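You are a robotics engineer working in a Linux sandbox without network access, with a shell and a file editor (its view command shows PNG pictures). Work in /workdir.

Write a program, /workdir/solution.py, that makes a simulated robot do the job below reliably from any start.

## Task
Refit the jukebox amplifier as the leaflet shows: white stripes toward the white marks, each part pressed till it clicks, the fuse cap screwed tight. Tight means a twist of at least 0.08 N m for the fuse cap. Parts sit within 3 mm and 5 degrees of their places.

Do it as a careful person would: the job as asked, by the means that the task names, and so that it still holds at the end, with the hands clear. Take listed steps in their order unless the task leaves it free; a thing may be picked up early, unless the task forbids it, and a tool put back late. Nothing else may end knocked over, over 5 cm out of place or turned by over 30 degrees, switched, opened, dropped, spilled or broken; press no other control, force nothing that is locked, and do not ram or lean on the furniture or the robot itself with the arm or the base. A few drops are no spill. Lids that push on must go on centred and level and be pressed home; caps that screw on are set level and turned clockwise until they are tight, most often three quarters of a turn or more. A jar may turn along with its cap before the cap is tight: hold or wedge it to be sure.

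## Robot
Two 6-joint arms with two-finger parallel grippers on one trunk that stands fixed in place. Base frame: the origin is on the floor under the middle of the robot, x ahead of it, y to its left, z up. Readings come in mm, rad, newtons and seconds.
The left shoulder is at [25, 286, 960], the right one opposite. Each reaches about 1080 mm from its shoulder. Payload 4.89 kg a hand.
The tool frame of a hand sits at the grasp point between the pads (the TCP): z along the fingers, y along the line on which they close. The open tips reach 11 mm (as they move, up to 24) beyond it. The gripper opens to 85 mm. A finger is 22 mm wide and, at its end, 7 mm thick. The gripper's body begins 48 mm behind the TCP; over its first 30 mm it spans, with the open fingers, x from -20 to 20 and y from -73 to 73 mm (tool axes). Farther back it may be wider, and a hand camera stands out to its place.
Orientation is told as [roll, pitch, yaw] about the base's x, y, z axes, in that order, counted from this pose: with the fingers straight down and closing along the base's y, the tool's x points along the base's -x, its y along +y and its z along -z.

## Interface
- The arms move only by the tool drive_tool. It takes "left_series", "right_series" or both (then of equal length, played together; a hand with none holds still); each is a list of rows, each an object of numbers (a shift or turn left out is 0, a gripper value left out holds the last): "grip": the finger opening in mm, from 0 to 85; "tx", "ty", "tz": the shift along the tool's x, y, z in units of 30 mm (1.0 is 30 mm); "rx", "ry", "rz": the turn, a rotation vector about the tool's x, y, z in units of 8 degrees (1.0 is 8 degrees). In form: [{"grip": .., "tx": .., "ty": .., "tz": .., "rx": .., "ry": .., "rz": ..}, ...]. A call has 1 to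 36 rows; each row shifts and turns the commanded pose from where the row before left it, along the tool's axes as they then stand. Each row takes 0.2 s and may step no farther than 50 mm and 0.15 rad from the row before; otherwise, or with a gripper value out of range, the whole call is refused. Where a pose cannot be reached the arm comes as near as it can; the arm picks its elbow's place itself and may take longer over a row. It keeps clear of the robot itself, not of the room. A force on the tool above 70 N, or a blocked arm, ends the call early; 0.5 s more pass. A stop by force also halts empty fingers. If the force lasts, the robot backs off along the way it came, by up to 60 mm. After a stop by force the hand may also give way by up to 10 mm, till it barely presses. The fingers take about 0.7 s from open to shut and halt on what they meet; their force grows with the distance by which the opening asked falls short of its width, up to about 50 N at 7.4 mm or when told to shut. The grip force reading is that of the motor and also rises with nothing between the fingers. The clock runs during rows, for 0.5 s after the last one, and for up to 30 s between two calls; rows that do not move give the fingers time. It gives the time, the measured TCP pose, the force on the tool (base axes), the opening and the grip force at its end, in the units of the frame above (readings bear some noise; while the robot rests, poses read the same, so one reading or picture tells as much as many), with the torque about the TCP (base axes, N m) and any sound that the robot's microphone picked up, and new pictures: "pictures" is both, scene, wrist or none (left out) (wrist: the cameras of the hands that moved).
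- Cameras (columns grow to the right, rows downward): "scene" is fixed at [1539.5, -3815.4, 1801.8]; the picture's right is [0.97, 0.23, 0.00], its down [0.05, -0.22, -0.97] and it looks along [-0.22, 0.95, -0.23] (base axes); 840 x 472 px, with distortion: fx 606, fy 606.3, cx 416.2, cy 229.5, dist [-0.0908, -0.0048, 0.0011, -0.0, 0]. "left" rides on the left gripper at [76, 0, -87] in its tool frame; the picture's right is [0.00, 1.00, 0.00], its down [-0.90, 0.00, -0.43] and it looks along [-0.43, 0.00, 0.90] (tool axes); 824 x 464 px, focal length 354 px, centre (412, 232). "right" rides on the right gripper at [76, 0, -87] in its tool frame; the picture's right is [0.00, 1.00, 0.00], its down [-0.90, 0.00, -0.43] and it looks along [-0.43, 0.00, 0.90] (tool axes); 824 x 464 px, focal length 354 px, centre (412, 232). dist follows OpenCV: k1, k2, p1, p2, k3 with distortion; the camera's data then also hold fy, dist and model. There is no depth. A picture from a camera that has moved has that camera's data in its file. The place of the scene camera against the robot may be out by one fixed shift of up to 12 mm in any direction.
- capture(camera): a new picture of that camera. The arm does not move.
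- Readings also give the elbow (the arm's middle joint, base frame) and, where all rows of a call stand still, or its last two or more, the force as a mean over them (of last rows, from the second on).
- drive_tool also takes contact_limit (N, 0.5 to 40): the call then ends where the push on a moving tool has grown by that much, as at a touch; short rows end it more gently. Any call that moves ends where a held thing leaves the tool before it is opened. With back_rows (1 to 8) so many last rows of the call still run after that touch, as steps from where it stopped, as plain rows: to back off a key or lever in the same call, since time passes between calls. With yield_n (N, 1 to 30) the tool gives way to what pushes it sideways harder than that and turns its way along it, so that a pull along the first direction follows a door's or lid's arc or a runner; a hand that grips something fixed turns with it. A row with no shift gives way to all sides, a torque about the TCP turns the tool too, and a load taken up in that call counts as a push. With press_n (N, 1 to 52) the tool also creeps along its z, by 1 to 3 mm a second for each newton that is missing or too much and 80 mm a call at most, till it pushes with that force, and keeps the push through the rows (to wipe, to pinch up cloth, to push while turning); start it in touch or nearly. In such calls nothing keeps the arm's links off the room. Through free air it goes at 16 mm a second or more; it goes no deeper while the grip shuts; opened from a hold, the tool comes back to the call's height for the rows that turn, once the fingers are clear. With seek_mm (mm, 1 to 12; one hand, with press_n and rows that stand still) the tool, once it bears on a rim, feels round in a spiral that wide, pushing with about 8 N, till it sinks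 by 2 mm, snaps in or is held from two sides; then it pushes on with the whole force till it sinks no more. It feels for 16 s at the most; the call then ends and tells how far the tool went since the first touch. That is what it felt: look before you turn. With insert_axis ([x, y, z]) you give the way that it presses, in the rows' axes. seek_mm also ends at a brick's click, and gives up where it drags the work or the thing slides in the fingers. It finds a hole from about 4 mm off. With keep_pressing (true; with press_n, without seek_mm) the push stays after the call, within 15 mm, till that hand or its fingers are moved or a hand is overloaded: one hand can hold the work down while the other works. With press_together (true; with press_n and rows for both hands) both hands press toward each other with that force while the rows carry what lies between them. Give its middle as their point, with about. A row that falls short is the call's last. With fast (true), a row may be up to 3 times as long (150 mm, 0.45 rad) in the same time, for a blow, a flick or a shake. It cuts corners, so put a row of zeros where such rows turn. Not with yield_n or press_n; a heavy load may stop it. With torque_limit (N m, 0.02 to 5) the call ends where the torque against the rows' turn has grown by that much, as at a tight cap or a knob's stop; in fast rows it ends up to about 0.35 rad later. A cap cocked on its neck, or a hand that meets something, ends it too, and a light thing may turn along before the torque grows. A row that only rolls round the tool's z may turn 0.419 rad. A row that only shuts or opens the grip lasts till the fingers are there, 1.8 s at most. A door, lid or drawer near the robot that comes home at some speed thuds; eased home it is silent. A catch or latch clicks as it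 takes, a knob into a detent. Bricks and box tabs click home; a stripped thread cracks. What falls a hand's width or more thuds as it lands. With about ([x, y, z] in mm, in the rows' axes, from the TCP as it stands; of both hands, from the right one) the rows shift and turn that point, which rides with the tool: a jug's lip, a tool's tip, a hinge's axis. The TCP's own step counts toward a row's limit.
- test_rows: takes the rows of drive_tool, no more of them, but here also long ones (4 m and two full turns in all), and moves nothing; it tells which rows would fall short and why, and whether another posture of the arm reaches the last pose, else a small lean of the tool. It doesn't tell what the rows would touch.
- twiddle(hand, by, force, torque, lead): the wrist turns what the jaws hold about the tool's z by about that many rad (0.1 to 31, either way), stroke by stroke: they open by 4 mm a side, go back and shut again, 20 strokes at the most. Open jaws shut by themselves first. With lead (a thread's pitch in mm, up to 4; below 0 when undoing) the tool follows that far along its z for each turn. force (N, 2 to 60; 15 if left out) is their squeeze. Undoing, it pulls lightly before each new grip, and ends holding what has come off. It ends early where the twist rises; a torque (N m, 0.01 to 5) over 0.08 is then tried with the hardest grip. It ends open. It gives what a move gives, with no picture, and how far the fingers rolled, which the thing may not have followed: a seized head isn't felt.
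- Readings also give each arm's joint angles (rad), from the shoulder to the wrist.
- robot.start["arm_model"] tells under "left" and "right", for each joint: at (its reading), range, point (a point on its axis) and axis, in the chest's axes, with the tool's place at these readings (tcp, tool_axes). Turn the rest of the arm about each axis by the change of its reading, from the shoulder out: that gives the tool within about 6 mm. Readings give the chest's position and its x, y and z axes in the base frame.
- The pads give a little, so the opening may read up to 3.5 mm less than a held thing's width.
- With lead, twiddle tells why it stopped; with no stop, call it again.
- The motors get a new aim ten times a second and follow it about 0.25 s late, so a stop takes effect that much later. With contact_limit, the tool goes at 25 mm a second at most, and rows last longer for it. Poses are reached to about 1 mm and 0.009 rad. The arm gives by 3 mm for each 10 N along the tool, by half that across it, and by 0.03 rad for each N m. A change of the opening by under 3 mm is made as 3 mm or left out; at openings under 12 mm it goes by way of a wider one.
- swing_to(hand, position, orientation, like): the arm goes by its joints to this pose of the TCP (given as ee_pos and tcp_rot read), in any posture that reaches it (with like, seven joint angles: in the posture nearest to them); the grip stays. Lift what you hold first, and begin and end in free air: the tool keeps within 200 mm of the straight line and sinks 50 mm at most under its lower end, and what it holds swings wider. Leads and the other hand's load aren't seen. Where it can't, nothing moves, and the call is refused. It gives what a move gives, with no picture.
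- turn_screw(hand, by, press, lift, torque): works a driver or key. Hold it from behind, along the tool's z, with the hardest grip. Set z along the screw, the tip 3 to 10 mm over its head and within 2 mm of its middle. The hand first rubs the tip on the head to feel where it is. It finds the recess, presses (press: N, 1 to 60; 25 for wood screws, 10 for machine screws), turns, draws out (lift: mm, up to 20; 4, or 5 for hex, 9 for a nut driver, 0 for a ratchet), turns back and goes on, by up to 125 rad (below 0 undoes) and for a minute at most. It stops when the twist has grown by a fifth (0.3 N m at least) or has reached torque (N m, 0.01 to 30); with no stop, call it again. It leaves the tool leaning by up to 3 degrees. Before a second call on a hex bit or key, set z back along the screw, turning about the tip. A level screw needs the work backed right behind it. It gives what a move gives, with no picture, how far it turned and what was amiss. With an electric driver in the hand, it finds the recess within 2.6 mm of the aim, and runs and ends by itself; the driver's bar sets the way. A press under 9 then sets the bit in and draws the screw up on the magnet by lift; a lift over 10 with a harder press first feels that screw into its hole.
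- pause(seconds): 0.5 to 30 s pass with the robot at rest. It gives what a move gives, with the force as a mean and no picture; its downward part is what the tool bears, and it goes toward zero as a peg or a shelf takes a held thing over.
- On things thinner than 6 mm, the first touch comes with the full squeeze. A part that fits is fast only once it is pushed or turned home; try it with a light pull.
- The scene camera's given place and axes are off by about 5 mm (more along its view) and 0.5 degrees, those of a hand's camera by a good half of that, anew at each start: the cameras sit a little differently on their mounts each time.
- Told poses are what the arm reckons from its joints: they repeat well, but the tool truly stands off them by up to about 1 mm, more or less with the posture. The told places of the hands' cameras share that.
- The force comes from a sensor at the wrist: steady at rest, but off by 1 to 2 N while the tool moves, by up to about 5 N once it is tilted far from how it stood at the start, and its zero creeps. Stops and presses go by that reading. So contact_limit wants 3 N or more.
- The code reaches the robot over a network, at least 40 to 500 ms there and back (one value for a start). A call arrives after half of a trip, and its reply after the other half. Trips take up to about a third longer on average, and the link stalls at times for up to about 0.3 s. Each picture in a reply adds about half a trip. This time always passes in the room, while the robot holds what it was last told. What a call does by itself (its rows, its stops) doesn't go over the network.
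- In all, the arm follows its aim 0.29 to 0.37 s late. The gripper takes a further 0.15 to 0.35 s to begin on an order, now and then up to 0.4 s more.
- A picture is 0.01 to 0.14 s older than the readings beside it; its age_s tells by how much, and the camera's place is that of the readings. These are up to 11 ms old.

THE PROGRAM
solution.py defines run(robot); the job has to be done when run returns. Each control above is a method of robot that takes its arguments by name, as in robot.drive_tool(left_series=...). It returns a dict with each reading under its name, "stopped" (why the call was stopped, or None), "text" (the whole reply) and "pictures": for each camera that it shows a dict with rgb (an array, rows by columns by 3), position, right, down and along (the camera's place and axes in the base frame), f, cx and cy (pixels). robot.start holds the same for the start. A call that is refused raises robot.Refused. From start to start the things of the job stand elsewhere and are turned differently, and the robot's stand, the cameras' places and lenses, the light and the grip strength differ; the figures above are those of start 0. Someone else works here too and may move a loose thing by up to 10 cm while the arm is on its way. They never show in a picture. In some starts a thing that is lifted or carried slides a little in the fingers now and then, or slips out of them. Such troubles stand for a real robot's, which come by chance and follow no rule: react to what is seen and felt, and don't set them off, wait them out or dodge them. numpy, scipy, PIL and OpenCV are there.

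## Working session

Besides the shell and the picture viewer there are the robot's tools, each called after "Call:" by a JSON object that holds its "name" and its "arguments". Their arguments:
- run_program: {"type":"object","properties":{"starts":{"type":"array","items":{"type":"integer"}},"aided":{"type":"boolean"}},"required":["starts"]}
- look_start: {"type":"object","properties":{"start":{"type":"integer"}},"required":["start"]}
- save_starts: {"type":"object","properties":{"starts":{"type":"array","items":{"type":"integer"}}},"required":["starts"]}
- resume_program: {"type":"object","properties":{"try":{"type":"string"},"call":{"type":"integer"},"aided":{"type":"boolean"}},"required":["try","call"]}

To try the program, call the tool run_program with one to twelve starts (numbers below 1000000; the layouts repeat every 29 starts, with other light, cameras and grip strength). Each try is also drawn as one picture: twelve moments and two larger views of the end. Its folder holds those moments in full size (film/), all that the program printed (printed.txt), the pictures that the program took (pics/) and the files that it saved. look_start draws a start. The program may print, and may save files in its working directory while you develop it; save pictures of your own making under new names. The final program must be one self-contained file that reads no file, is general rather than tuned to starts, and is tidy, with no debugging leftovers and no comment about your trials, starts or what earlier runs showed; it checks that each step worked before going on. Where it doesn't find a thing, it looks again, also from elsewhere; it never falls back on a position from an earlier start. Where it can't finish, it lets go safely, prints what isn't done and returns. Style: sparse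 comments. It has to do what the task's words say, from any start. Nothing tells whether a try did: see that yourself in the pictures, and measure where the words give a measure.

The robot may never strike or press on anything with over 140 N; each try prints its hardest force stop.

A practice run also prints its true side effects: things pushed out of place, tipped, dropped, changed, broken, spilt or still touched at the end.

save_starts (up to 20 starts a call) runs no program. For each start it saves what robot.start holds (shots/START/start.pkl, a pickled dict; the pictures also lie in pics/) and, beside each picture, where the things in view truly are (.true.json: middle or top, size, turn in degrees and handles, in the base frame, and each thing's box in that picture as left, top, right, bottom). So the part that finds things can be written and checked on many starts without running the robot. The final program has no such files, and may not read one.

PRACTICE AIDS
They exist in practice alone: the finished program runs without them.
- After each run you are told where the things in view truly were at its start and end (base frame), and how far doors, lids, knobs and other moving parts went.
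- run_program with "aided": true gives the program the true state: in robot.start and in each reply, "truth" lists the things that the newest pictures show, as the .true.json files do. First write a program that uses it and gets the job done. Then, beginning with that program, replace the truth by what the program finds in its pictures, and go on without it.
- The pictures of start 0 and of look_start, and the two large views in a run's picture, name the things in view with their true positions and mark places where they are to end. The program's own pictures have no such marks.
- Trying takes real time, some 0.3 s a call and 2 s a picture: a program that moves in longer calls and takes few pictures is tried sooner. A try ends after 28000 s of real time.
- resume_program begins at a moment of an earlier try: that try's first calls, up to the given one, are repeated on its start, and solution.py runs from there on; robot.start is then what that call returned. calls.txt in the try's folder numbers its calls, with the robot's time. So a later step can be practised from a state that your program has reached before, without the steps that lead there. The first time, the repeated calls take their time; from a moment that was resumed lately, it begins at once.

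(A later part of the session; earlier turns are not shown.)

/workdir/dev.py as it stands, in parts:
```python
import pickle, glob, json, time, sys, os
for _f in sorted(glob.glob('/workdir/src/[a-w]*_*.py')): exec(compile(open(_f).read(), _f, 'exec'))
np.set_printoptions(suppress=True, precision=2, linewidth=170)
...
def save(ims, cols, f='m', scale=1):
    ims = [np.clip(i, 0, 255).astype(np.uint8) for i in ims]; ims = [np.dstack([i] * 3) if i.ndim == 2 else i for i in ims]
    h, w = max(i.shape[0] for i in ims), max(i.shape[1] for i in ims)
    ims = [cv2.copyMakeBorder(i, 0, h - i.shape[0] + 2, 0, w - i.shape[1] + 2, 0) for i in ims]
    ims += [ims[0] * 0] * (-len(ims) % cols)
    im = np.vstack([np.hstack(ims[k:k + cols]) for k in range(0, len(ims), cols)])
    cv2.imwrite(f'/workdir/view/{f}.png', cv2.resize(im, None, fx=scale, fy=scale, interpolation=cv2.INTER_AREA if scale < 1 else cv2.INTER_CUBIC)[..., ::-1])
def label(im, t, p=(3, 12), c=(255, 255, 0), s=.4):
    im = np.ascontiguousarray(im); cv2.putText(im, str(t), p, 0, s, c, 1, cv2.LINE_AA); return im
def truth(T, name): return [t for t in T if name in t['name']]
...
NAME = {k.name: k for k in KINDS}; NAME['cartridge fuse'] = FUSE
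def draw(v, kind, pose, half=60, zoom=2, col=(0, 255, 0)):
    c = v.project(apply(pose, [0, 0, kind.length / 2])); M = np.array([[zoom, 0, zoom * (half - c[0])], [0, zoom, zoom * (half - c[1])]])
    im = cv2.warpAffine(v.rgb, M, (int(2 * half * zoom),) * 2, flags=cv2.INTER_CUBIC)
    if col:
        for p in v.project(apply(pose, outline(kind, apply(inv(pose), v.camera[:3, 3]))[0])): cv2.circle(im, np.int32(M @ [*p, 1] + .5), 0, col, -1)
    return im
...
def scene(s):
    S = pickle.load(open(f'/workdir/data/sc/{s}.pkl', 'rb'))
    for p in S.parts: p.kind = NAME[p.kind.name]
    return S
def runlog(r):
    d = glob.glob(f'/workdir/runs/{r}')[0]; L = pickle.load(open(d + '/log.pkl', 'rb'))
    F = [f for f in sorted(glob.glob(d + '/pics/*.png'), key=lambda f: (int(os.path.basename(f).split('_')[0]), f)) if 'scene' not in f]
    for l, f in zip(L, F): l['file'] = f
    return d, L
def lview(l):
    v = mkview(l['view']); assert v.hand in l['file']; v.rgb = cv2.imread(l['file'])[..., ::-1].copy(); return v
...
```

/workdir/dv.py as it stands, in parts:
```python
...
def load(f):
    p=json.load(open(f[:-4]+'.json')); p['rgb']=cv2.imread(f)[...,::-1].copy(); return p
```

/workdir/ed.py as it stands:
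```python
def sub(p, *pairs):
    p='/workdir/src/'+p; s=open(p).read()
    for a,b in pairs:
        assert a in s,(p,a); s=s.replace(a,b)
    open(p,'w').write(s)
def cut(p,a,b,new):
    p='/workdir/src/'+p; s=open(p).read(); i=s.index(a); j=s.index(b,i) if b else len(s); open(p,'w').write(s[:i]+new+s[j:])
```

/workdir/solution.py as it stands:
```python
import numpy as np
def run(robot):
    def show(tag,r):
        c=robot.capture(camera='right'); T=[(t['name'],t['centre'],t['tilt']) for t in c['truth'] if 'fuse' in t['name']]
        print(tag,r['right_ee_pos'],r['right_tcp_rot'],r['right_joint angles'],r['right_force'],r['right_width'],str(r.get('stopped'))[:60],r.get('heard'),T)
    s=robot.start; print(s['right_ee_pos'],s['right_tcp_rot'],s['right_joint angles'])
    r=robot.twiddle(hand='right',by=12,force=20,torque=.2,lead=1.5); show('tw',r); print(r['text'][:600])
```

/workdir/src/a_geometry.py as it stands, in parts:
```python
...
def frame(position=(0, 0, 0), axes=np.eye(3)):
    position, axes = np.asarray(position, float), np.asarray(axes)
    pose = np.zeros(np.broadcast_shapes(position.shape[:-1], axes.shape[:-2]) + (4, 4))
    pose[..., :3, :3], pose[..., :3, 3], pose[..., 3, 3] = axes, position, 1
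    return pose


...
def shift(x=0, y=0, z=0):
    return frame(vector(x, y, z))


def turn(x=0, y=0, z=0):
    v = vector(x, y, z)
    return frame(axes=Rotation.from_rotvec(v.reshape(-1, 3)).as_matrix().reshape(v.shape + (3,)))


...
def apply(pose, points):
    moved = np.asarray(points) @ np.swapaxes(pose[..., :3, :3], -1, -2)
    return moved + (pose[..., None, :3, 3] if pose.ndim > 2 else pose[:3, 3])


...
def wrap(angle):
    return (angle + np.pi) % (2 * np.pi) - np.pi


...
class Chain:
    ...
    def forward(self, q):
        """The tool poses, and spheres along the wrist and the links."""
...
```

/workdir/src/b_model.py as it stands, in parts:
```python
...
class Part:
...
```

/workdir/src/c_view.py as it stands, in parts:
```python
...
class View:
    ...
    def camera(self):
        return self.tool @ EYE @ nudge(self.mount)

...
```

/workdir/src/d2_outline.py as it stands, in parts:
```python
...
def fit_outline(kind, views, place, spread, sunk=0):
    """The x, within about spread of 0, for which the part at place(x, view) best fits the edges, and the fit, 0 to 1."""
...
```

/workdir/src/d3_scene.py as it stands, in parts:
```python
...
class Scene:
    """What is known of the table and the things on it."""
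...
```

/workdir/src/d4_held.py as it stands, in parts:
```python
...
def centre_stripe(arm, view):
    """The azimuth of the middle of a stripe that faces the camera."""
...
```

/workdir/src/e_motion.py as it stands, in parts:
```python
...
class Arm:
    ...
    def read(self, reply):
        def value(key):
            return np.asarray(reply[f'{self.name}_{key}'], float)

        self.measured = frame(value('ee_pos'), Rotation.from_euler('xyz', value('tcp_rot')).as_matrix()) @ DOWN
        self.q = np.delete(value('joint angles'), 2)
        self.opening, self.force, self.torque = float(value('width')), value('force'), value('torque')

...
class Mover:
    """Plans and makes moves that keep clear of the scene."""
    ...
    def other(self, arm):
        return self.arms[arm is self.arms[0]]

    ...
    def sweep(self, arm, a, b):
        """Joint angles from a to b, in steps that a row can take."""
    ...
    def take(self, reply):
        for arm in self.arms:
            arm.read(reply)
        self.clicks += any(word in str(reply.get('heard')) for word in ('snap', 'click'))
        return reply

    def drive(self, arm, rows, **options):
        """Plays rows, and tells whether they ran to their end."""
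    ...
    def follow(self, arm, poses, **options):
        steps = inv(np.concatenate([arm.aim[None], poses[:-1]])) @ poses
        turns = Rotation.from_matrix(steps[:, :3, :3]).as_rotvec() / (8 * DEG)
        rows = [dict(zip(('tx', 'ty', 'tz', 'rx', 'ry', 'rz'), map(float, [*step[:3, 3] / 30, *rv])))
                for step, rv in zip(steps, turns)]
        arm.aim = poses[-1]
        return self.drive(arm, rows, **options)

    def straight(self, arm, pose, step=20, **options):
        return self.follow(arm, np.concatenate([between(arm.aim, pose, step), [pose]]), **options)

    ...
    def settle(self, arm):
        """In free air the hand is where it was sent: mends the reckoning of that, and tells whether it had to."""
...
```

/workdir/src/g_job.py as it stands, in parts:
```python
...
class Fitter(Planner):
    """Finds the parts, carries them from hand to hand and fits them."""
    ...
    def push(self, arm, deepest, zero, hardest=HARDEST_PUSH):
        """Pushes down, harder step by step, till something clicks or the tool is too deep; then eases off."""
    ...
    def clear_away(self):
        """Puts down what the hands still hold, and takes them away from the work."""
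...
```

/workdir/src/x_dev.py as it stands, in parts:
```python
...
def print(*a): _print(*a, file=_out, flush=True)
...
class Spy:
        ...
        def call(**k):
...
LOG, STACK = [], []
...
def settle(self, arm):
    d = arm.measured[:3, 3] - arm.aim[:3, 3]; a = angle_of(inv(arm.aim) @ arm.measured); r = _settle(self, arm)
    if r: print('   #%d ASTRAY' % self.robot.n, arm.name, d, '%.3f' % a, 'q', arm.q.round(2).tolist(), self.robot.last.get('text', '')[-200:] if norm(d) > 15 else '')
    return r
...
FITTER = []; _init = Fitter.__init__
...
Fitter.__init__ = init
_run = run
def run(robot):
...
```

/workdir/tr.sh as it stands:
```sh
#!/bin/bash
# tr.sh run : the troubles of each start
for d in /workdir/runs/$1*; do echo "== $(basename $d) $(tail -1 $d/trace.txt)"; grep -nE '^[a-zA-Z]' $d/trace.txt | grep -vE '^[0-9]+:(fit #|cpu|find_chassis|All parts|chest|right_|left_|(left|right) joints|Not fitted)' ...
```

```bash
cd /workdir && mkdir -p exp && cat > exp/base.py <<'E'

def attach(robot):
    st=pickle.load(open('/workdir/shots/0/start.pkl','rb')); real=robot.r.start if hasattr(robot,'r') else robot.start
    robot.start=st; f=Fitter(robot,Scene()); f.take(real)
    for a in f.arms: a.aim=a.measured
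    return f
E
cat > exp/cap.py <<'E'
def _run(robot):
    f=attach(robot); a=f.arms[1]; base=a.measured.copy(); base[:3,:3]=(turn(z=np.arctan2(base[1,1],base[0,1])-np.pi/2)@DOWN)[:3,:3]
    def show(tag,pic=False):
        T=[(t['centre'],t['tilt']) for t in robot.capture(camera='right')['truth'] if 'fuse cap' in t['name']] if pic else ''
        print(tag,a.measured[:3,3]-base[:3,3],'F',a.force,'T',a.torque.round(2).tolist(),'q6 %.2f'%a.q[5],T)
    def roll(by,**o):
        n=int(abs(by)/.35)+1; return f.follow(a,a.aim@turn(z=np.linspace(0,by,n+1)[1:]),**o)
    f.straight(a,shift(z=10)@base); roll(-1.6); show('rolled'); base=shift(z=-10)@a.aim
    for off in [(0,0),(0,-1),(1.5,0),(0,2),(-2,-1)]:
        print('--',off); f.straight(a,shift(*off,6)@base); f.settle(a); f.straight(a,shift(*off,6)@base); zero=a.force
        f.straight(a,shift(*off,-6)@base,3,contact_limit=3.5); show('touch')
        f.push(a,base[2,3]-6,zero,12); show('push',1)
        if a.measured[2,3]>base[2,3]-1.2:
            if f.drive(a,[{}]*5,press_n=10,seek_mm=4): a.aim=frame((zero-a.force)*[.15,.15,.3])@a.measured
            show('seek',1); f.push(a,1e9,zero); show('relief')
        for k in range(2):
            roll(2.6,press_n=5,torque_limit=.2); a.aim=frame((zero-a.force)*[.15,.15,.3],np.eye(3))@frame(a.measured[:3,3],a.aim[:3,:3]); show('turn',k)
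        f.straight(a,shift(z=4)@a.aim); show('pull'); f.straight(a,shift(z=-2.5)@a.aim)
        roll(-5.2); show('undone'); f.straight(a,shift(z=5)@a.aim,2,contact_limit=8); show('lift')
        if abs(a.force[2]-zero[2])>4: print('STUCK'); break
E
cat > exp.sh <<'E'
cd /workdir; cat src/[a-x]*_*.py exp/base.py exp/$1.py > solution.py; python -m py_compile solution.py
E
bash exp.sh cap; ls shots | head -3
```

```text
0
1
10
```

Call:
{"name": "resume_program", "arguments": {"try": "024_start1", "call": 240, "aided": true}}

```text
start 1: the program ran to its end; ended at 624 s after 18 calls; force stops 0; side effects: amp fuse cap is still touched; picture: runs/027_start1/film.png
truly, at the start (base frame, mm): amplifier chassis middle [748.0, -22.0, 787.0], turned -42.0 degrees; cartridge fuse middle [807.0, -304.0, 750.0], turned -45.0 degrees; small valve middle [1004.0, -224.0, 740.0], turned -31.0 degrees; valve shield middle [553.0, 197.0, 744.0], turned 94.0 degrees; small valve middle [957.0, -196.0, 740.0], turned -42.0 degrees; valve shield middle [546.0, -199.0, 744.0], turned 36.0 degrees; small valve middle [712.0, -237.0, 740.0], turned -10.0 degrees; valve shield middle [545.0, -67.0, 744.0], turned 26.0 degrees; capacitor middle [844.0, -442.0, 747.0], turned 23.0 degrees; tall valve middle [674.0, -183.0, 750.0], turned -143.0 degrees; output valve middle [688.0, -360.0, 746.0], turned -141.0 degrees; output valve middle [707.0, -306.0, 746.0], turned -122.0 degrees; fuse cap middle [487.0, 60.0, 742.0], turned -64.0 degrees; pilot bulb middle [933.0, -449.0, 735.0], turned -30.0 degrees; lamp cover middle [361.0, -54.0, 741.0], turned 55.0 degrees; volume knob middle [603.0, -120.0, 740.0], turned -84.0 degrees
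truly, at the end (base frame, mm): amplifier chassis middle [748.0, -22.0, 787.0], turned -42.0 degrees; small valve middle [1004.0, -224.0, 740.0], turned -31.0 degrees; valve shield middle [553.0, 197.0, 744.0], turned 94.0 degrees; small valve middle [957.0, -196.0, 740.0], turned -42.0 degrees; valve shield middle [546.0, -199.0, 744.0], turned 36.0 degrees; small valve middle [712.0, -237.0, 740.0], turned -10.0 degrees; valve shield middle [545.0, -67.0, 744.0], turned 26.0 degrees; tall valve middle [674.0, -183.0, 750.0], turned -143.0 degrees; output valve middle [688.0, -360.0, 746.0], turned -141.0 degrees; output valve middle [707.0, -306.0, 746.0], turned -122.0 degrees; fuse cap middle [828.0, -100.0, 813.0], turned 19.0 degrees; lamp cover middle [743.0, -106.0, 804.0], turned -44.0 degrees; volume knob middle [792.0, -146.0, 798.0], turned 150.0 degrees; amplifier leaflet middle [925.0, 112.0, 863.0], turned -45.0 degrees; valve block middle [889.0, -300.0, 739.0], turned -45.0 degrees
fitted 0
```

```bash
cd /workdir && grep -v '^ *push #\|contact_limit\|torque_limit.*None$' runs/027*/trace.txt | cut -c1-170
```

```text
rolled [-0.1  0.5 10.1] F [ 0.2 -0.2 -0.6] T [0.0, 0.03, -0.02] q6 -2.65 
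-- (0, 0)
touch [-0.2  0.8  0.9] F [-0.2 -0.1  1.1] T [-0.03, 0.01, 0.0] q6 -2.65 
push [0.3 0.7 0.9] F [-0.6  1.2  7.6] T [-0.04, 0.05, 0.0] q6 -2.65 [([830.0, -98.0, 817.0], 0)]
   #10 r {'press_n': 10, 'seek_mm': 4} z 834.6 F [-0.5, -1.2, 1.1] w 25.0  [-1.9, -2.0, -3.4] stopped in row 5 (right hand): it sank and bears again, or is held from two 
seek [-1.4 -1.6 -2.5] F [-0.5 -1.2  1.1] T [0.11, 0.03, 0.02] q6 -2.65 [([828.0, -100.0, 813.0], 0)]
relief [-1.4 -1.6 -2.5] F [-0.5 -1.2  1.1] T [0.11, 0.03, 0.02] q6 -2.65 
turn [ 0.1 -1.4 -3. ] F [ 2.6 -1.4  5.3] T [0.06, 0.14, 0.02] q6 -0.05 
turn [-1.3 -2.1 -3.7] F [-2.7 -2.4  4.6] T [-0.06, -0.01, 0.02] q6 2.55 [([828.0, -100.0, 812.0], 0)]
pull [-1.3 -2.1 -3.7] F [-0.8 -2.8 -1.3] T [-0.08, -0.05, -0.02] q6 2.55 
undone [-1.3 -1.4 -2.6] F [-0.3 -1.4  4.8] T [0.0, 0.07, -0.03] q6 -2.65 
lift [-1.3 -1.4 -2.6] F [ 0.8 -0.1 -7.5] T [0.03, 0.03, 0.01] q6 -2.65 
STUCK
cpu 1 clock 624.2
```

```bash
cd /workdir && python - <<'E'
s=open('exp/cap.py').read()
s=s.replace("f.straight(a,shift(z=10)@base); roll(-1.6); show('rolled'); base=shift(z=-10)@a.aim","f.straight(a,shift(z=10)@base); roll(-.6); show('rolled'); base=shift(z=-10)@a.aim")
s=s.replace("if a.measured[2,3]>base[2,3]-1.2:","if True:").replace("show('seek',1); f.push(a,1e9,zero); show('relief')","show('seek',1); f.push(a,1e9,zero)")
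s=s[:s.index("        for k in range(2):")]+'''        roll(4.2,press_n=5,torque_limit=.2); show('turn')
        print(f.straight(a,shift(z=8)@a.aim,2,contact_limit=10)); show('pull'); f.straight(a,shift(z=-2)@a.aim)
        roll(-5.3); show('undone'); f.straight(a,shift(z=8)@a.aim,2,contact_limit=10); show('lift')
        if a.measured[2,3]<base[2,3]: print('STUCK'); break
        roll(1.1)
'''
open('exp/cap.py','w').write(s)
E
bash exp.sh cap
```

```text
(no output)
```

Call:
{"name": "resume_program", "arguments": {"try": "024_start1", "call": 240, "aided": true}}

```text
start 1: the program ran to its end; ended at 764 s after 80 calls; force stops 0; side effects: amp fuse cap is still touched; picture: runs/028_start1/film.png
truly, at the start (base frame, mm): amplifier chassis middle [748.0, -22.0, 787.0], turned -42.0 degrees; cartridge fuse middle [807.0, -304.0, 750.0], turned -45.0 degrees; small valve middle [1004.0, -224.0, 740.0], turned -31.0 degrees; valve shield middle [553.0, 197.0, 744.0], turned 94.0 degrees; small valve middle [957.0, -196.0, 740.0], turned -42.0 degrees; valve shield middle [546.0, -199.0, 744.0], turned 36.0 degrees; small valve middle [712.0, -237.0, 740.0], turned -10.0 degrees; valve shield middle [545.0, -67.0, 744.0], turned 26.0 degrees; capacitor middle [844.0, -442.0, 747.0], turned 23.0 degrees; tall valve middle [674.0, -183.0, 750.0], turned -143.0 degrees; output valve middle [688.0, -360.0, 746.0], turned -141.0 degrees; output valve middle [707.0, -306.0, 746.0], turned -122.0 degrees; fuse cap middle [487.0, 60.0, 742.0], turned -64.0 degrees; pilot bulb middle [933.0, -449.0, 735.0], turned -30.0 degrees; lamp cover middle [361.0, -54.0, 741.0], turned 55.0 degrees; volume knob middle [603.0, -120.0, 740.0],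 turned -84.0 degrees
truly, at the end (base frame, mm): amplifier chassis middle [748.0, -22.0, 787.0], turned -42.0 degrees; small valve middle [1004.0, -224.0, 740.0], turned -31.0 degrees; valve shield middle [553.0, 197.0, 744.0], turned 94.0 degrees; small valve middle [957.0, -196.0, 740.0], turned -42.0 degrees; valve shield middle [546.0, -199.0, 744.0], turned 36.0 degrees; small valve middle [712.0, -237.0, 740.0], turned -10.0 degrees; valve shield middle [545.0, -67.0, 744.0], turned 26.0 degrees; tall valve middle [674.0, -183.0, 750.0], turned -143.0 degrees; output valve middle [688.0, -360.0, 746.0], turned -141.0 degrees; output valve middle [707.0, -306.0, 746.0], turned -122.0 degrees; fuse cap middle [828.0, -101.0, 819.0], turned -48.0 degrees; lamp cover middle [743.0, -106.0, 804.0], turned -44.0 degrees; volume knob middle [792.0, -146.0, 798.0], turned 150.0 degrees; amplifier leaflet middle [925.0, 112.0, 863.0], turned -45.0 degrees; valve block middle [889.0, -300.0, 739.0], turned -45.0 degrees
fitted 0
```

```bash
cd /workdir && grep -v '^ *push #\|contact_limit\|torque_limit.*None$' runs/028*/trace.txt | cut -c1-170
```

```text
rolled [ 0.   0.6 10.4] F [ 0.3 -0.2 -0.1] T [0.02, 0.05, 0.0] q6 -1.65 
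-- (0, 0)
touch [-0.3  0.7  1.1] F [ 0.4 -0.6  0.6] T [0.07, 0.04, 0.0] q6 -1.65 
push [0.2 0.7 1. ] F [-1.   0.7  8.9] T [0.04, 0.12, -0.02] q6 -1.65 [([829.0, -99.0, 817.0], 0)]
   #11 r {'press_n': 10, 'seek_mm': 4} z 834.7 F [-1.4, -0.6, 0.8] w 25.0  [-1.2, -1.7, -3.4] stopped in row 5 (right hand): it sank and bears again, or is held from two 
seek [-1.  -1.  -2.4] F [-1.4 -0.6  0.8] T [0.09, -0.09, 0.01] q6 -1.65 [([828.0, -100.0, 813.0], 0)]
turn [-1.4 -2.2 -3.4] F [-2.4 -4.9  5. ] T [0.08, 0.26, 0.01] q6 2.55 
True
pull [-1.3 -2.2 -3.3] F [-1.9 -4.2 -6.9] T [0.06, 0.18, 0.02] q6 2.55 
undone [-0.9 -0.9  0.5] F [-1.6 -0.2  1.5] T [0.01, 0.12, -0.03] q6 -2.75 
lift [-0.9 -1.   7.9] F [ 0.2  0.  -0.3] T [-0.02, 0.02, -0.02] q6 -2.75 
-- (0, -1)
   #21 ASTRAY right [ 0.4  0.7 -3.2] 0.005 q [0.23, 0.96, 0.92, 1.88, 1.57, -1.66] 
touch [-0.6 -0.9 -2.4] F [-1.8 -0.7  0.5] T [0.05, -0.21, 0.01] q6 -1.65 
push [-0.7 -0.8 -2.5] F [-3.  -1.3  7.3] T [0.05, -0.09, 0.01] q6 -1.65 [([828.0, -100.0, 813.0], 0)]
   #28 r {'press_n': 10, 'seek_mm': 4} z 834.3 F [-0.2, 0.2, 0.8] w 24.2  [-0.1, 0.2, -0.2]  it sank and bears again, or is held from two
seek [-0.8 -0.6 -2.8] F [-0.2  0.2  0.8] T [0.0, -0.02, 0.01] q6 -1.65 [([828.0, -100.0, 813.0], 0)]
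turn [-1.  -2.6 -3.6] F [-1.9 -5.4  4.7] T [-0.12, 0.14, 0.0] q6 2.55 
False
pull [-1.  -2.5 -3.6] F [ 0.2 -0.7 -1. ] T [-0.05, -0.01, 0.0] q6 2.55 
undone [-1.2 -2.  -2.7] F [-1.1  0.4  5.4] T [0.0, 0.02, -0.03] q6 -2.75 
lift [-1.1 -2.   2.6] F [ 0.3 -0.2 -0.4] T [0.01, 0.06, -0.02] q6 -2.75 
-- (1.5, 0)
touch [1.  0.3 0.7] F [ 0.  -0.6  1.2] T [0.06, 0.05, -0.01] q6 -1.65 
push [1.3 0.4 0.7] F [-0.9 -0.5  7.6] T [-0.03, 0.13, 0.0] q6 -1.65 [([830.0, -99.0, 816.0], 0)]
   #43 r {'press_n': 10, 'seek_mm': 4} z 834.2 F [0.2, -1.6, 0.8] w 24.6  [-2.3, -1.3, -3.5]  it sank and bears again, or is held from two
seek [-1.1 -0.8 -2.9] F [ 0.2 -1.6  0.8] T [0.13, 0.02, 0.0] q6 -1.65 [([828.0, -100.0, 813.0], 0)]
turn [-1.3 -2.  -4.2] F [-1.7 -5.5  4.9] T [-0.02, 0.33, 0.0] q6 2.55 
False
pull [-1.2 -2.1 -4.2] F [ 0.8 -1.4 -0.6] T [0.07, 0.09, -0.03] q6 2.56 
undone [-1.2 -1.6 -2.9] F [-0.4  0.9  4.7] T [0.12, 0.12, -0.03] q6 -2.74 
lift [-1.3 -1.5  2.3] F [ 0.8 -0.5 -0.5] T [0.06, 0.12, -0.02] q6 -2.74 
-- (0, 2)
touch [-0.5  2.3  0.2] F [ 0.5 -0.5  1. ] T [0.03, 0.12, -0.01] q6 -1.65 
push [-0.3  2.4  0.2] F [-1.  -0.9  7.4] T [-0.03, 0.16, -0.02] q6 -1.65 [([829.0, -97.0, 817.0], 0)]
   #58 r {'press_n': 10, 'seek_mm': 4} z 834.4 F [2.3, 0.2, 0.3] w 24.6  [-1.0, -3.8, -3.0]  it sank and bears again, or is held from two
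seek [-1.2 -1.5 -2.7] F [2.3 0.2 0.3] T [-0.03, 0.1, 0.0] q6 -1.66 [([828.0, -101.0, 813.0], 0)]
turn [-1.5 -2.5 -4. ] F [-1.2 -2.7  3.8] T [-0.25, 0.05, 0.01] q6 2.54 
False
pull [-1.4 -2.4 -4. ] F [ 0.6 -0.9 -1.2] T [-0.03, 0.14, -0.03] q6 2.54 
undone [-1.9 -2.  -2.9] F [-0.6  1.2  5.7] T [0.03, 0.15, -0.03] q6 -2.76 
lift [-1.8 -2.   2.4] F [ 0.6  0.2 -0.5] T [-0.05, 0.1, -0.02] q6 -2.76 
-- (-2, -1)
touch [-1.  -1.  -2.9] F [1.3 0.  0.7] T [0.0, 0.25, 0.0] q6 -1.66 
push [-1.  -1.1 -3. ] F [-0.3 -0.6  5.8] T [-0.01, 0.18, -0.04] q6 -1.65 [([828.0, -100.0, 813.0], 0)]
   #73 r {'press_n': 10, 'seek_mm': 4} z 834.0 F [2.8, 0.7, 0.9] w 24.6  [-0.1, 0.0, -0.1]  it sank and bears again, or is held from two
seek [-1.2 -1.1 -3.1] F [2.8 0.7 0.9] T [-0.08, 0.2, 0.0] q6 -1.66 [([828.0, -101.0, 813.0], 0)]
turn [-1.8 -2.4 -4.4] F [-0.9 -1.9  6.1] T [-0.08, 0.23, 0.01] q6 2.54 
False
pull [-1.7 -2.2 -4.4] F [ 1.5 -0.8 -1.2] T [0.01, 0.17, 0.0] q6 2.54 
undone [-1.4 -1.5 -3.4] F [-0.9 -0.6  5.3] T [0.07, 0.11, -0.03] q6 -2.75 
lift [-1.7 -2.   2.1] F [ 0.8 -0.2 -0.4] T [0.0, 0.12, -0.03] q6 -2.75 
cpu 1 clock 763.5
```

```bash
cd /workdir && cat > t/h.py <<'E'
from dev import *
d,L=runlog(sys.argv[1]); a,b=int(sys.argv[2]),int(sys.argv[3]); ims=[]
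for l in L:
    if a<=l['n']<=b and l['loads']:
        v=lview(l); h,(k,p,w)=list(l['loads'].items())[0]; P=v.tools[h]@p; c=apply(P,[0,0,NAME[k].length/2])
        T=truth(l['truth'],k); t=min(T,key=lambda t:norm(t['centre']-c)) if T else None
        rel=apply(inv(v.tools[h]),t['centre']).round(0) if t else ''
        ims.append(label(draw(v,NAME[k],P,125,1),'%d %s %s'%(l['n'],l['tag'][-1][:4],rel)))
save(ims,int(sys.argv[4]) if len(sys.argv)>4 else 6)
E
./py t/h.py 024_start23 660 722
```

```text
(no output)
```

View /workdir/view/m.png

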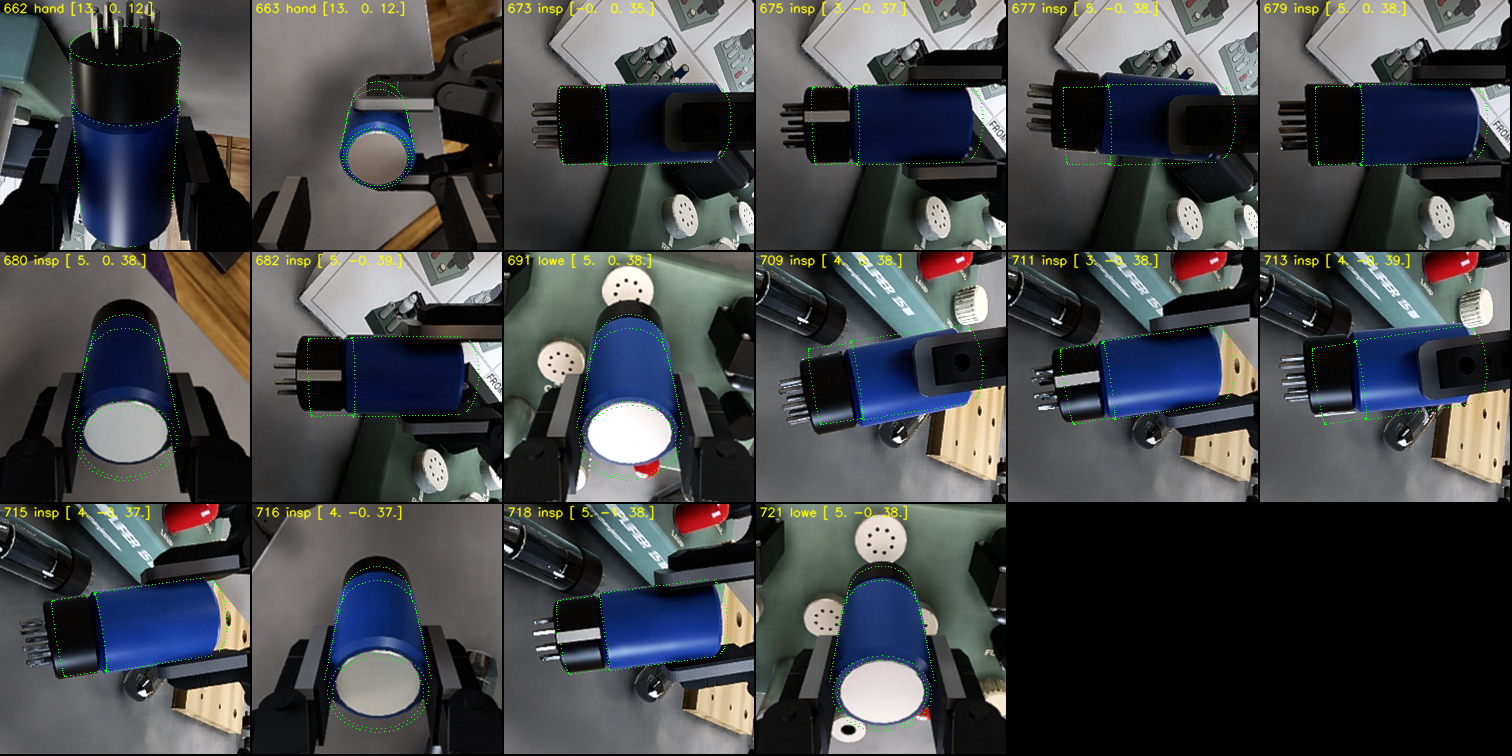

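```bash
cd /workdir && cat > t/i.py <<'E'
from dev import *
class A: pass
d,L=runlog('024_start23'); G={l['n']:l for l in L}; ims=[]
hv=G[721]; h,(k,p,w)=list(hv['loads'].items())[0]; k=NAME[k]
t=truth(hv['truth'],'capac')[0]; P=hv['view']['tools'][h]@p; err=wrap(np.arctan2(P[1,0],P[0,0])+np.pi/2-t['yaw']*DEG); print(err/DEG,t)
a=A(); a.name=h; a.load=Part(k,p)
for n in (711,718,682,675):
    v=lview(G[n]); 
    try: print(n,centre_stripe(a,v)/DEG)
    except Failed: print(n,'none')
    def place(x,_=None): return frame(v.camera[:3,:2]@x)@v.tools[h]@p
    x,s=fit_outline(BASE,[v],place,[1.2,1.2]); print(x,s)
    im=draw(v,BASE,place(x),60,3.5); ims.append(im)
save(ims,4)
E
./py t/i.py
```

```text
6.656570422987837 {'name': 'capacitor', 'centre': [814.0, 203.0, 909.0], 'size': [34.0, 34.0, 78.0], 'yaw': -56.0, 'tilt': 2, 'foot_top_z': [869.0, 949.0]}
711 3.21015026485114
[-0.74  0.14] 0.7015891879814675
718 0.058365763240090664
[ 0.1  -0.93] 0.60817482779367
682 -6.607762389582186
[ 0.31 -0.46] 0.682681810791497
675 -6.3781351713889
[ 0.94 -0.09] 0.70155825638942
```

View /workdir/view/m.png

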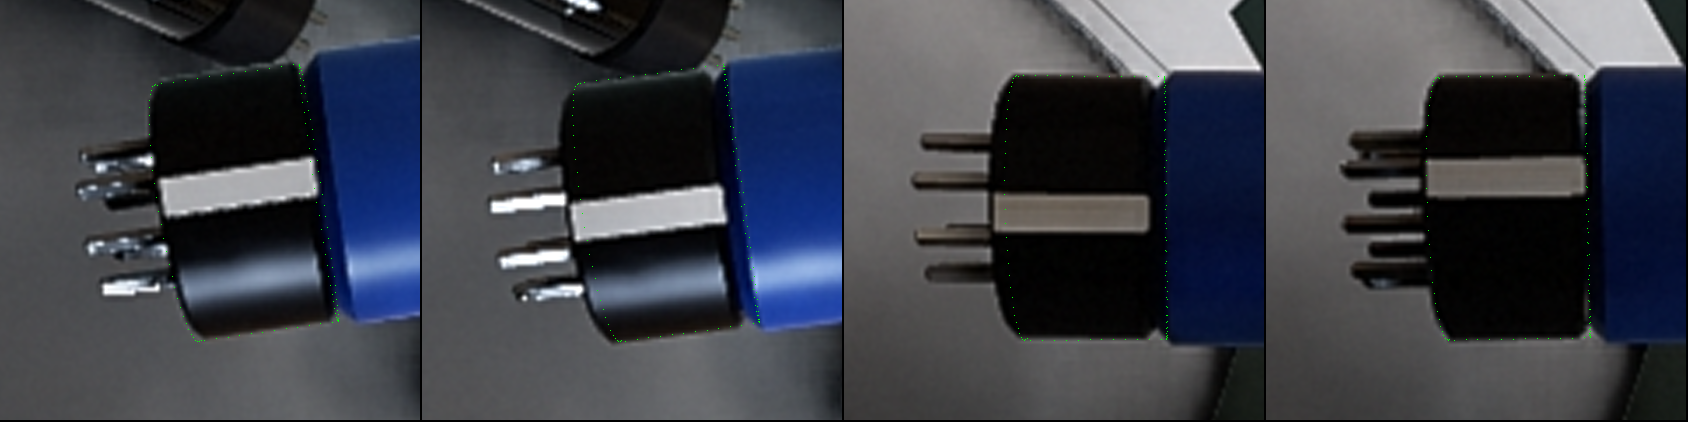

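```bash
cd /workdir && cat > t/i.py <<'E'
from dev import *
d,L=runlog('024_start23'); G={l['n']:l for l in L}
hv=G[721]; h,(k,p,w)=list(hv['loads'].items())[0]; k=NAME[k]
for n in (673,675,677,679,680,682,691,709,711,713,715,716,718,721):
    l=G[n]; t=truth(l['truth'],'capac')[0]; T=l['view']['tools'][h]; r=np.arange(-30,30,.5)
    P=T@p@turn(z=(90+r)*DEG); e=np.abs(wrap(np.arctan2(P[:,1,0],P[:,0,0])-t['yaw']*DEG))
    j=json.load(open(l['file'][:-3]+'json'))
    print(n,r[e.argmin()],'tilt',t['tilt'],np.arccos(P[0,2,2])/DEG//1,j.get('age_s'))
print(j.keys())
E
./py t/i.py
```

```text
673 -5.5 tilt 49 47.0 0.075
675 -6.0 tilt 46 46.0 0.087
677 -5.5 tilt 52 50.0 0.08
679 -5.5 tilt 53 50.0 0.08
680 -5.5 tilt 53 50.0 0.09
682 -7.0 tilt 45 46.0 0.067
691 -6.5 tilt 6 2.0 0.075
709 -6.0 tilt 43 43.0 0.077
711 -6.0 tilt 40 40.0 0.092
713 -6.5 tilt 43 43.0 0.07
715 -6.0 tilt 46 45.0 0.071
716 -6.0 tilt 46 45.0 0.078
718 -6.0 tilt 38 40.0 0.078
721 -6.5 tilt 2 0.0 0.095
dict_keys(['position', 'right', 'down', 'along', 'f', 'cx', 'cy', 'age_s'])
```

```bash
cd /workdir && f(){ echo "-- $1"; sed -n $2p runs/024_start$1/trace.txt | grep -v ASTRAY | cut -c1-150; }; f 23 2,22; f 0 118,124; f 11 108,117;  f 23 277,290; grep -h fit_held runs/024*/trace.txt | awk '{print $2}' | sort -n | awk '{a[NR]=$1} END{print a[1],a[2],a[3],a[5],a[10],a[20],a[int(NR/2)],NR}'
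```

```text
-- 23
 locate #43-46 1s 0.65 err [-0.2  0.3  0.1] tilt 89/90 yaw -143/33.0
 plan_pick #47-46 0s 
   #50 l {'contact_limit': 3} z 763.3 F [0.8, 0.3, 1.3] w 0.0   stopped in row 14 (left hand): the force on the tool changed by as much as was asked; 
 drag #47-53 0s 
 take_stock #54-72 21s table 730.1, 15 parts [('valve shield', 8)]
 locate #73-76 1s 0.65 err [ 0.2 -0.2  0.5] tilt 89/90 yaw -150/123.0
 plan_pick #77-76 0s c 11.8 right p90 s13 w26 play 5
    still 0.60 err [ 0.2 -0.2  0.5] tilt 89/90 yaw -150/123.0
pilot bulb: the fingers missed it
 take_stock #84-103 20s table 730.1, 15 parts [('valve shield', 7)]
 locate #104-107 0s 0.64 err [0.1 0.4 0.3] tilt 91/90 yaw 41/127.0
 plan_pick #108-107 0s c 12.1 right p90 s13 w26 play 5
 drag #108-113 0s 
 take_stock #114-132 20s table 730.1, 15 parts [('valve shield', 7)]
 locate #133-136 0s 0.63 err [-0.1  0.3  0. ] tilt 89/90 yaw -141/127.0
 plan_pick #137-136 0s c 12.1 right p90 s13 w26 play 5
    still 0.54 err [-0.1  0.3  0. ] tilt 89/90 yaw -141/127.0
 hold #141-141 0s right w 26.0 foot [-8.6 13.  19.2] axis [ -0.  -57.3  -0. ]
-- 0
 locate #368-374 1s 0.45 err [-0.4  0.8 -0.6] tilt 88/90 yaw -156/-65.0
 plan_pick #375-374 0s c 4.3 right p90 s3 w21 play 5
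    still 0.46 err [-0.4  0.8 -0.6] tilt 88/90 yaw -156/-65.0
   #378 r {'contact_limit': 6} z 765.0 F [0.8, -0.8, 1.0] w 26.0    the force on the tool changed by as much as 
small valve: something is in the way
-- 11
  hold #310-310 0s left w 20.7 foot [ 0.5 -0.  50.9] axis [ -0.2   0.  -57.3]
 hand_over #297-312 0s 
    fit_held 0.48 moved [-0.7 -0.1 -1.6] err [-1.  -1.1 -0.3] tilt 68/68 yaw -9/-174.0
 inspect #313-321 1s left w 20.3 foot [-0.9 -0.1 49.3] axis [  1.3   0.  -57.3]
    sockets [-0.9  0.4] err [-0.8 -1.4  3.2] tilt 0/1 yaw 28/-140.0
   #326 l {'contact_limit': 3.5} z 838.3 F [0.0, -0.4, 1.2] w 20.3    the force on the tool changed by as much as 
  push #327-332 0s z -1.6 F [1.  0.1 5.2]
   #333 l {'press_n': 10, 'seek_mm': 4} z 838.2 F [-0.4, 1.3, 0.4] w 20.3  [1.3, -1.8, 0.3] stopped in row 5 (left hand): it sank and bears again, or 
 lower #322-333 0s z 5.7 F [-0.4  1.3  0.4]
small valve: it does not go in
-- 23
   #880 r {} z 870.6 F [-4.5, -3.3, 21.9] w 29.6 snap  None
 push #878-883 0s z -0.2 F [1.9 1.  7.4]
fit #793-885 12s ===== output valve
 locate #886-890 1s 0.54 err [ 0.   0.3 -0. ] tilt 84/85 yaw -139/112.0
 plan_pick #891-890 1s c 3.9 right p90 s25 w33 play 16
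    still 0.50 err [ 0.   0.3 -0. ] tilt 84/85 yaw -139/112.0
 hold #895-895 0s right w 32.8 foot [-24.9   0.   21.4] axis [57.3 -0.   0. ]
   #897 r {} z 944.3 F [0.9, 2.0, 0.7] w 0.0   stopped in row 8 (right hand): the held thing left the tool; the commanded pose is now the measured one
tall valve: the part slipped out
 take_stock #898-914 7s table 730.1, 1 parts []
 locate #915-918 1s 0.59 err [-0.3  0.3  0.2] tilt 84/85 yaw -162/-76.0
 plan_pick #919-918 0s c 4.2 right p60 s20 w33 play 16
    still 0.47 err [-0.3  0.3  0.2] tilt 84/85 yaw -162/-76.0
 hold #923-923 0s right w 32.8 foot [-20.    0.   28.7] axis [ 49.7  -0.  -28.5]
0.00 0.00 0.00 0.34 0.45 0.49 0.61 193
```

```bash
cd /workdir && grep -h -B2 -A1 "fit_held 0.00" runs/024*/trace.txt | grep -v ASTRAY | cut -c1-120 | head -12; cat > exp/map.py <<'E'
def _run(robot):
    f=Fitter(robot,Scene()); L,R=f.arms
    f.scene.table=500; f.scene.furniture=lambda: []; f.scene.table=730
    def rows(arm,poses):
        steps=inv(np.concatenate([arm.aim[None],poses[:-1]]))@poses; tv=Rotation.from_matrix(steps[:,:3,:3]).as_rotvec()/(8*DEG)
        return [dict(zip(('tx','ty','tz','rx','ry','rz'),map(float,[*s[:3,3]/30,*r]))) for s,r in zip(steps,tv)]
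    def goto(arm,q):
        f.follow(arm,arm.chain.forward(f.sweep(arm,arm.q,np.array(q)))[0]); f.settle(arm)
    goto(L,[-1.3,-.36,1.95,1.58,1.57,-.77])
    first=True
    for q1,q2 in ((-.4,2.0),(-.1,1.8),(.2,1.6),(.5,1.3),(.8,.9),(1.0,.6),(1.25,.25)):
        a=np.array([0,q1,q2,q1+q2,1.57,0]); qs=np.vstack([np.linspace(R.q,a,7)[1:],a+np.outer(np.arange(1,31)*.055,[1,0,0,0,0,0])])
        r=robot.test_rows(right_series=rows(R,R.chain.forward(qs)[0]))
        print(q1,q2,r['text'][:700 if first else 260].replace('\n',' | ')); first=False
E
bash exp.sh map
```

```text
    still 0.64 err [-1.1 -0.8 -0.9] tilt 92/90 yaw 124/137.0
 hold #70-70 0s left w 10.1 foot [ 1.6  0.  20.6] axis [-57.3  -0.    0. ]
    fit_held 0.00 moved [0. 0. 0.] err [ 1.9 -1.1  0.6] tilt 62/60 yaw -106/101.0
  hold #79-79 0s right w 10.5 foot [ 0.5 -0.  40.8] axis [ -0.1   0.  -57.3]
--
    still 0.70 err [0.9 0.3 0.2] tilt 91/90 yaw -72/-68.0
 hold #161-161 0s left w 10.4 foot [ 2.  -0.  20.8] axis [-57.3   0.    0.2]
    fit_held 0.00 moved [0. 0. 0.] err [ 0.  -1.   0.1] tilt 40/40 yaw -91/146.0
  hold #170-170 0s right w 10.4 foot [-0.2 -0.  40.4] axis [  0.1   0.  -57.3]
--
    still 0.65 err [-0.4 -0.6  0.5] tilt 90/90 yaw 59/58.0
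 hold #50-50 0s right w 10.4 foot [ 1.5  0.  20.5] axis [-57.3  -0.   -0. ]
```

Call:
{"name": "run_program", "arguments": {"starts": [0], "aided": true}}

```text
start 0: the program ran to its end; ended at 5 s after 2 calls; force stops 0; side effects: none; picture: runs/029_start0/film.png
truly, at the start (base frame, mm): amplifier chassis middle [752.0, 80.0, 787.0], turned -45.0 degrees; cartridge fuse middle [793.0, -194.0, 750.0], turned -45.0 degrees; small valve middle [834.0, -319.0, 740.0], turned 178.0 degrees; valve shield middle [416.0, 179.0, 744.0], turned -18.0 degrees; small valve middle [763.0, -262.0, 740.0], turned 83.0 degrees; valve shield middle [611.0, 220.0, 744.0], turned 115.0 degrees; small valve middle [930.0, -291.0, 740.0], turned -65.0 degrees; valve shield middle [578.0, -3.0, 744.0], turned -72.0 degrees; capacitor middle [896.0, -371.0, 747.0], turned 72.0 degrees; tall valve middle [682.0, -141.0, 750.0], turned 121.0 degrees; output valve middle [1004.0, -118.0, 746.0], turned -57.0 degrees; output valve middle [651.0, -48.0, 746.0], turned -17.0 degrees; fuse cap middle [453.0, 27.0, 742.0], turned 22.0 degrees; pilot bulb middle [739.0, -211.0, 735.0], turned -77.0 degrees; lamp cover middle [555.0, 79.0, 741.0], turned -46.0 degrees; volume knob middle [590.0, -101.0, 740.0], turned -2.0 degrees
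truly, at the end (base frame, mm): amplifier chassis middle [752.0, 80.0, 787.0], turned -45.0 degrees; cartridge fuse middle [793.0, -194.0, 750.0], turned -45.0 degrees; small valve middle [834.0, -319.0, 740.0], turned 178.0 degrees; valve shield middle [416.0, 179.0, 744.0], turned -18.0 degrees; small valve middle [763.0, -262.0, 740.0], turned 83.0 degrees; valve shield middle [611.0, 220.0, 744.0], turned 115.0 degrees; small valve middle [930.0, -291.0, 740.0], turned -65.0 degrees; valve shield middle [578.0, -3.0, 744.0], turned -72.0 degrees; capacitor middle [896.0, -371.0, 747.0], turned 72.0 degrees; tall valve middle [682.0, -141.0, 750.0], turned 121.0 degrees; output valve middle [1004.0, -118.0, 746.0], turned -57.0 degrees; output valve middle [651.0, -48.0, 746.0], turned -17.0 degrees; fuse cap middle [453.0, 27.0, 742.0], turned 22.0 degrees; pilot bulb middle [739.0, -211.0, 735.0], turned -77.0 degrees; lamp cover middle [555.0, 79.0, 741.0], turned -46.0 degrees; volume knob middle [590.0, -101.0, 740.0], turned -2.0 degrees
CRASH h + '_width'], r.get('heard') or '', r.get('the %s tool went since the first touch' % h, ''), short(r['stopped']))
                                           ~^^^^^^^^^^^^^^^
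KeyError: 'right_ee_pos'

fitted 0
```

```bash
cd /workdir && cat runs/029*/trace.txt | cut -c1-720
```

```text
Traceback (most recent call last):
  File "solution.py", line 1972, in run
    try: _run(Spy(robot))
         ~~~~^^^^^^^^^^^^
  File "solution.py", line 1994, in _run
    r=robot.test_rows(right_series=rows(R,R.chain.forward(qs)[0]))
  File "solution.py", line 1910, in call
    print('   #%d' % s.n, h[0], opts, 'z', r[h + '_ee_pos'][2], 'F', r[h + '_force'], 'w', r[h + '_width'], r.get('heard') or '', r.get('the %s tool went since the first touch' % h, ''), short(r['stopped']))
                                           ~^^^^^^^^^^^^^^^
KeyError: 'right_ee_pos'

cpu 1 clock None
```

```bash
cd /workdir && sed -i 's/robot.test_rows/robot.r.test_rows/' exp/map.py && bash exp.sh map
```

```text
(no output)
```

Call:
{"name": "resume_program", "arguments": {"try": "029_start0", "call": 0, "aided": true}}

```text
refused: call: 1 to 2 in that try
```

```bash
cd /workdir && cat runs/030*/trace.txt | cut -c1-720
```

```text
cat: 'runs/030*/trace.txt': No such file or directory
```

Call:
{"name": "resume_program", "arguments": {"try": "029_start0", "call": 1, "aided": true}}

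```text
start 0: the program crashed; ended at 5 s after 0 calls; force stops 0; side effects: none; picture: runs/030_start0/film.png
truly, at the start (base frame, mm): amplifier chassis middle [752.0, 80.0, 787.0], turned -45.0 degrees; cartridge fuse middle [793.0, -194.0, 750.0], turned -45.0 degrees; small valve middle [834.0, -319.0, 740.0], turned 178.0 degrees; valve shield middle [416.0, 179.0, 744.0], turned -18.0 degrees; small valve middle [763.0, -262.0, 740.0], turned 83.0 degrees; valve shield middle [611.0, 220.0, 744.0], turned 115.0 degrees; small valve middle [930.0, -291.0, 740.0], turned -65.0 degrees; valve shield middle [578.0, -3.0, 744.0], turned -72.0 degrees; capacitor middle [896.0, -371.0, 747.0], turned 72.0 degrees; tall valve middle [682.0, -141.0, 750.0], turned 121.0 degrees; output valve middle [1004.0, -118.0, 746.0], turned -57.0 degrees; output valve middle [651.0, -48.0, 746.0], turned -17.0 degrees; fuse cap middle [453.0, 27.0, 742.0], turned 22.0 degrees; pilot bulb middle [739.0, -211.0, 735.0], turned -77.0 degrees; lamp cover middle [555.0, 79.0, 741.0], turned -46.0 degrees; volume knob middle [590.0, -101.0, 740.0], turned -2.0 degrees
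truly, at the end (base frame, mm): amplifier chassis middle [752.0, 80.0, 787.0], turned -45.0 degrees; cartridge fuse middle [793.0, -194.0, 750.0], turned -45.0 degrees; small valve middle [834.0, -319.0, 740.0], turned 178.0 degrees; valve shield middle [416.0, 179.0, 744.0], turned -18.0 degrees; small valve middle [763.0, -262.0, 740.0], turned 83.0 degrees; valve shield middle [611.0, 220.0, 744.0], turned 115.0 degrees; small valve middle [930.0, -291.0, 740.0], turned -65.0 degrees; valve shield middle [578.0, -3.0, 744.0], turned -72.0 degrees; capacitor middle [896.0, -371.0, 747.0], turned 72.0 degrees; tall valve middle [682.0, -141.0, 750.0], turned 121.0 degrees; output valve middle [1004.0, -118.0, 746.0], turned -57.0 degrees; output valve middle [651.0, -48.0, 746.0], turned -17.0 degrees; fuse cap middle [453.0, 27.0, 742.0], turned 22.0 degrees; pilot bulb middle [739.0, -211.0, 735.0], turned -77.0 degrees; lamp cover middle [555.0, 79.0, 741.0], turned -46.0 degrees; volume knob middle [590.0, -101.0, 740.0], turned -2.0 degrees
CRASH ne 1047, in __init__
    self.mount, self.cast = np.zeros(6), colour_cast(start['pictures'][name]['rgb'])
                                                     ~~~~~~~~~~~~~~~~~^^^^^^
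KeyError: 'left'

Traceback (most recent call last):
  File "solution.py", line 1975, in run
    _print('fitted', len(FITTER[0].scene.fitted)); print('cpu %.0f' % time.process_time(), 'clock', FITTER[0].robot.last.get('clock'))
                         ~~~~~~^^^
IndexError: list index out of range
```

```bash
cd /workdir && cat runs/030*/trace.txt | cut -c1-720
```

```text
Traceback (most recent call last):
  File "solution.py", line 1972, in run
    try: _run(Spy(robot))
         ~~~~^^^^^^^^^^^^
  File "solution.py", line 1983, in _run
    f=Fitter(robot,Scene()); L,R=f.arms
  File "solution.py", line 1968, in init
    def init(self, *a): _init(self, *a); FITTER.append(self)
                        ~~~~~^^^^^^^^^^
  File "solution.py", line 1078, in __init__
    self.arms = [Arm(name, robot.start) for name in ('left', 'right')]
                 ~~~^^^^^^^^^^^^^^^^^^^
  File "solution.py", line 1047, in __init__
    self.mount, self.cast = np.zeros(6), colour_cast(start['pictures'][name]['rgb'])
                                                     ~~~~~~~~~~~~~~~~~^^^^^^
KeyError: 'left'
```

```bash
cd /workdir && cat > src/x_a_state.py <<'E'


# ---- dev only: saving the fitter's state
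import pickle
def freeze(o):
    if isinstance(o, Kind): return ('#kind', o.name)
    if isinstance(o, Seat): return ('#seat', JOB.index(o))
    if type(o).__name__ in ('Scene', 'Part', 'Grid', 'Arm', 'Chain', 'Fitter', 'Grasps'):
        return ('#obj', type(o).__name__, {k: freeze(v) for k, v in vars(o).items() if k != 'robot'})
    return [freeze(x) for x in o] if isinstance(o, list) else o
def thaw(o):
    if isinstance(o, list): return [thaw(x) for x in o]
    if not (isinstance(o, tuple) and o and isinstance(o[0], str) and o[0][0] == '#'): return o
    if o[0] == '#kind': return next(k for k in KINDS if k.name == o[1])
    if o[0] == '#seat': return JOB[o[1]]
    c = globals()[o[1]]; x = c.__new__(c); x.__dict__.update({k: thaw(v) for k, v in o[2].items()}); return x
def load_state(f): return thaw(pickle.load(open(f, 'rb')))
E
sed -i "s#sorted(glob.glob('/workdir/src/\[a-w\]\*_\*.py'))#sorted(glob.glob('/workdir/src/[a-w]*_*.py')) + ['/workdir/src/x_a_state.py']#" dev.py
python - <<'E'
from ed import *
cut('x_dev.py',"_run = run",None,'''def dump(tag, *extra):
    f = FITTER[0]; pickle.dump(freeze([f, *extra]), open('state_%04d_%s.pkl' % (f.robot.n, tag), 'wb'))
_go = Mover.go
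def go(self, arm, pose):
    try: return _go(self, arm, pose)
    except Failed as e:
        if 'way' in str(e) or 'held up' in str(e):
            dump('go', arm.name, pose); print('   #%d GO FAILED' % self.robot.n, arm.name, [fr.name for fr in traceback.extract_stack()[-7:-1] if fr.name not in ('new', 'go')], str(e)[-8:])
        raise
Mover.go = go
_fit = Fitter.fit
def fit(self, seat): dump('fit'); return _fit(self, seat)
Fitter.fit = fit
def attach(robot):
    name = open('/workdir/resume.txt').read().strip(); f = load_state(name)[0]; f.robot = robot; FITTER.append(f)
    robot.n = int(name.split('_')[-2]); return f
def resumed(robot):
    f = attach(robot)
    try:
        for seat in JOB[len(f.scene.fitted):][:int(open('/workdir/count.txt').read())]: f.fit(seat)
    except Failed as trouble: print('Stopped:', trouble)
    f.clear_away()
_run = run
def run(robot):
    try: (_run if 'arm_model' in robot.start and 'left' in robot.start.get('pictures', ()) else resumed)(Spy(robot))
    except Exception: print(traceback.format_exc()); _print('CRASH', traceback.format_exc()[-200:])
    pickle.dump(LOG, open('log.pkl', 'wb'))
    _print('fitted', len(FITTER[0].scene.fitted)); print('cpu %.0f' % time.process_time(), 'clock', FITTER[0].robot.last.get('clock'))
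''')
sub('x_dev.py',("""    if r: print('   #%d ASTRAY' % self.robot.n, arm.name, d, '%.3f' % a, 'q', arm.q.round(2).tolist(), self.robot.last.get('text', '')[-200:] if norm(d) > 15 else '')""",
"""    if r and norm(d) > 7: print('   #%d ASTRAY' % self.robot.n, arm.name, d, '%.3f' % a, 'q', arm.q.round(2).tolist(), self.other(arm).q.round(2).tolist())"""))
E
: > exp/base.py
bash exp.sh map
```

```text
(no output)
```

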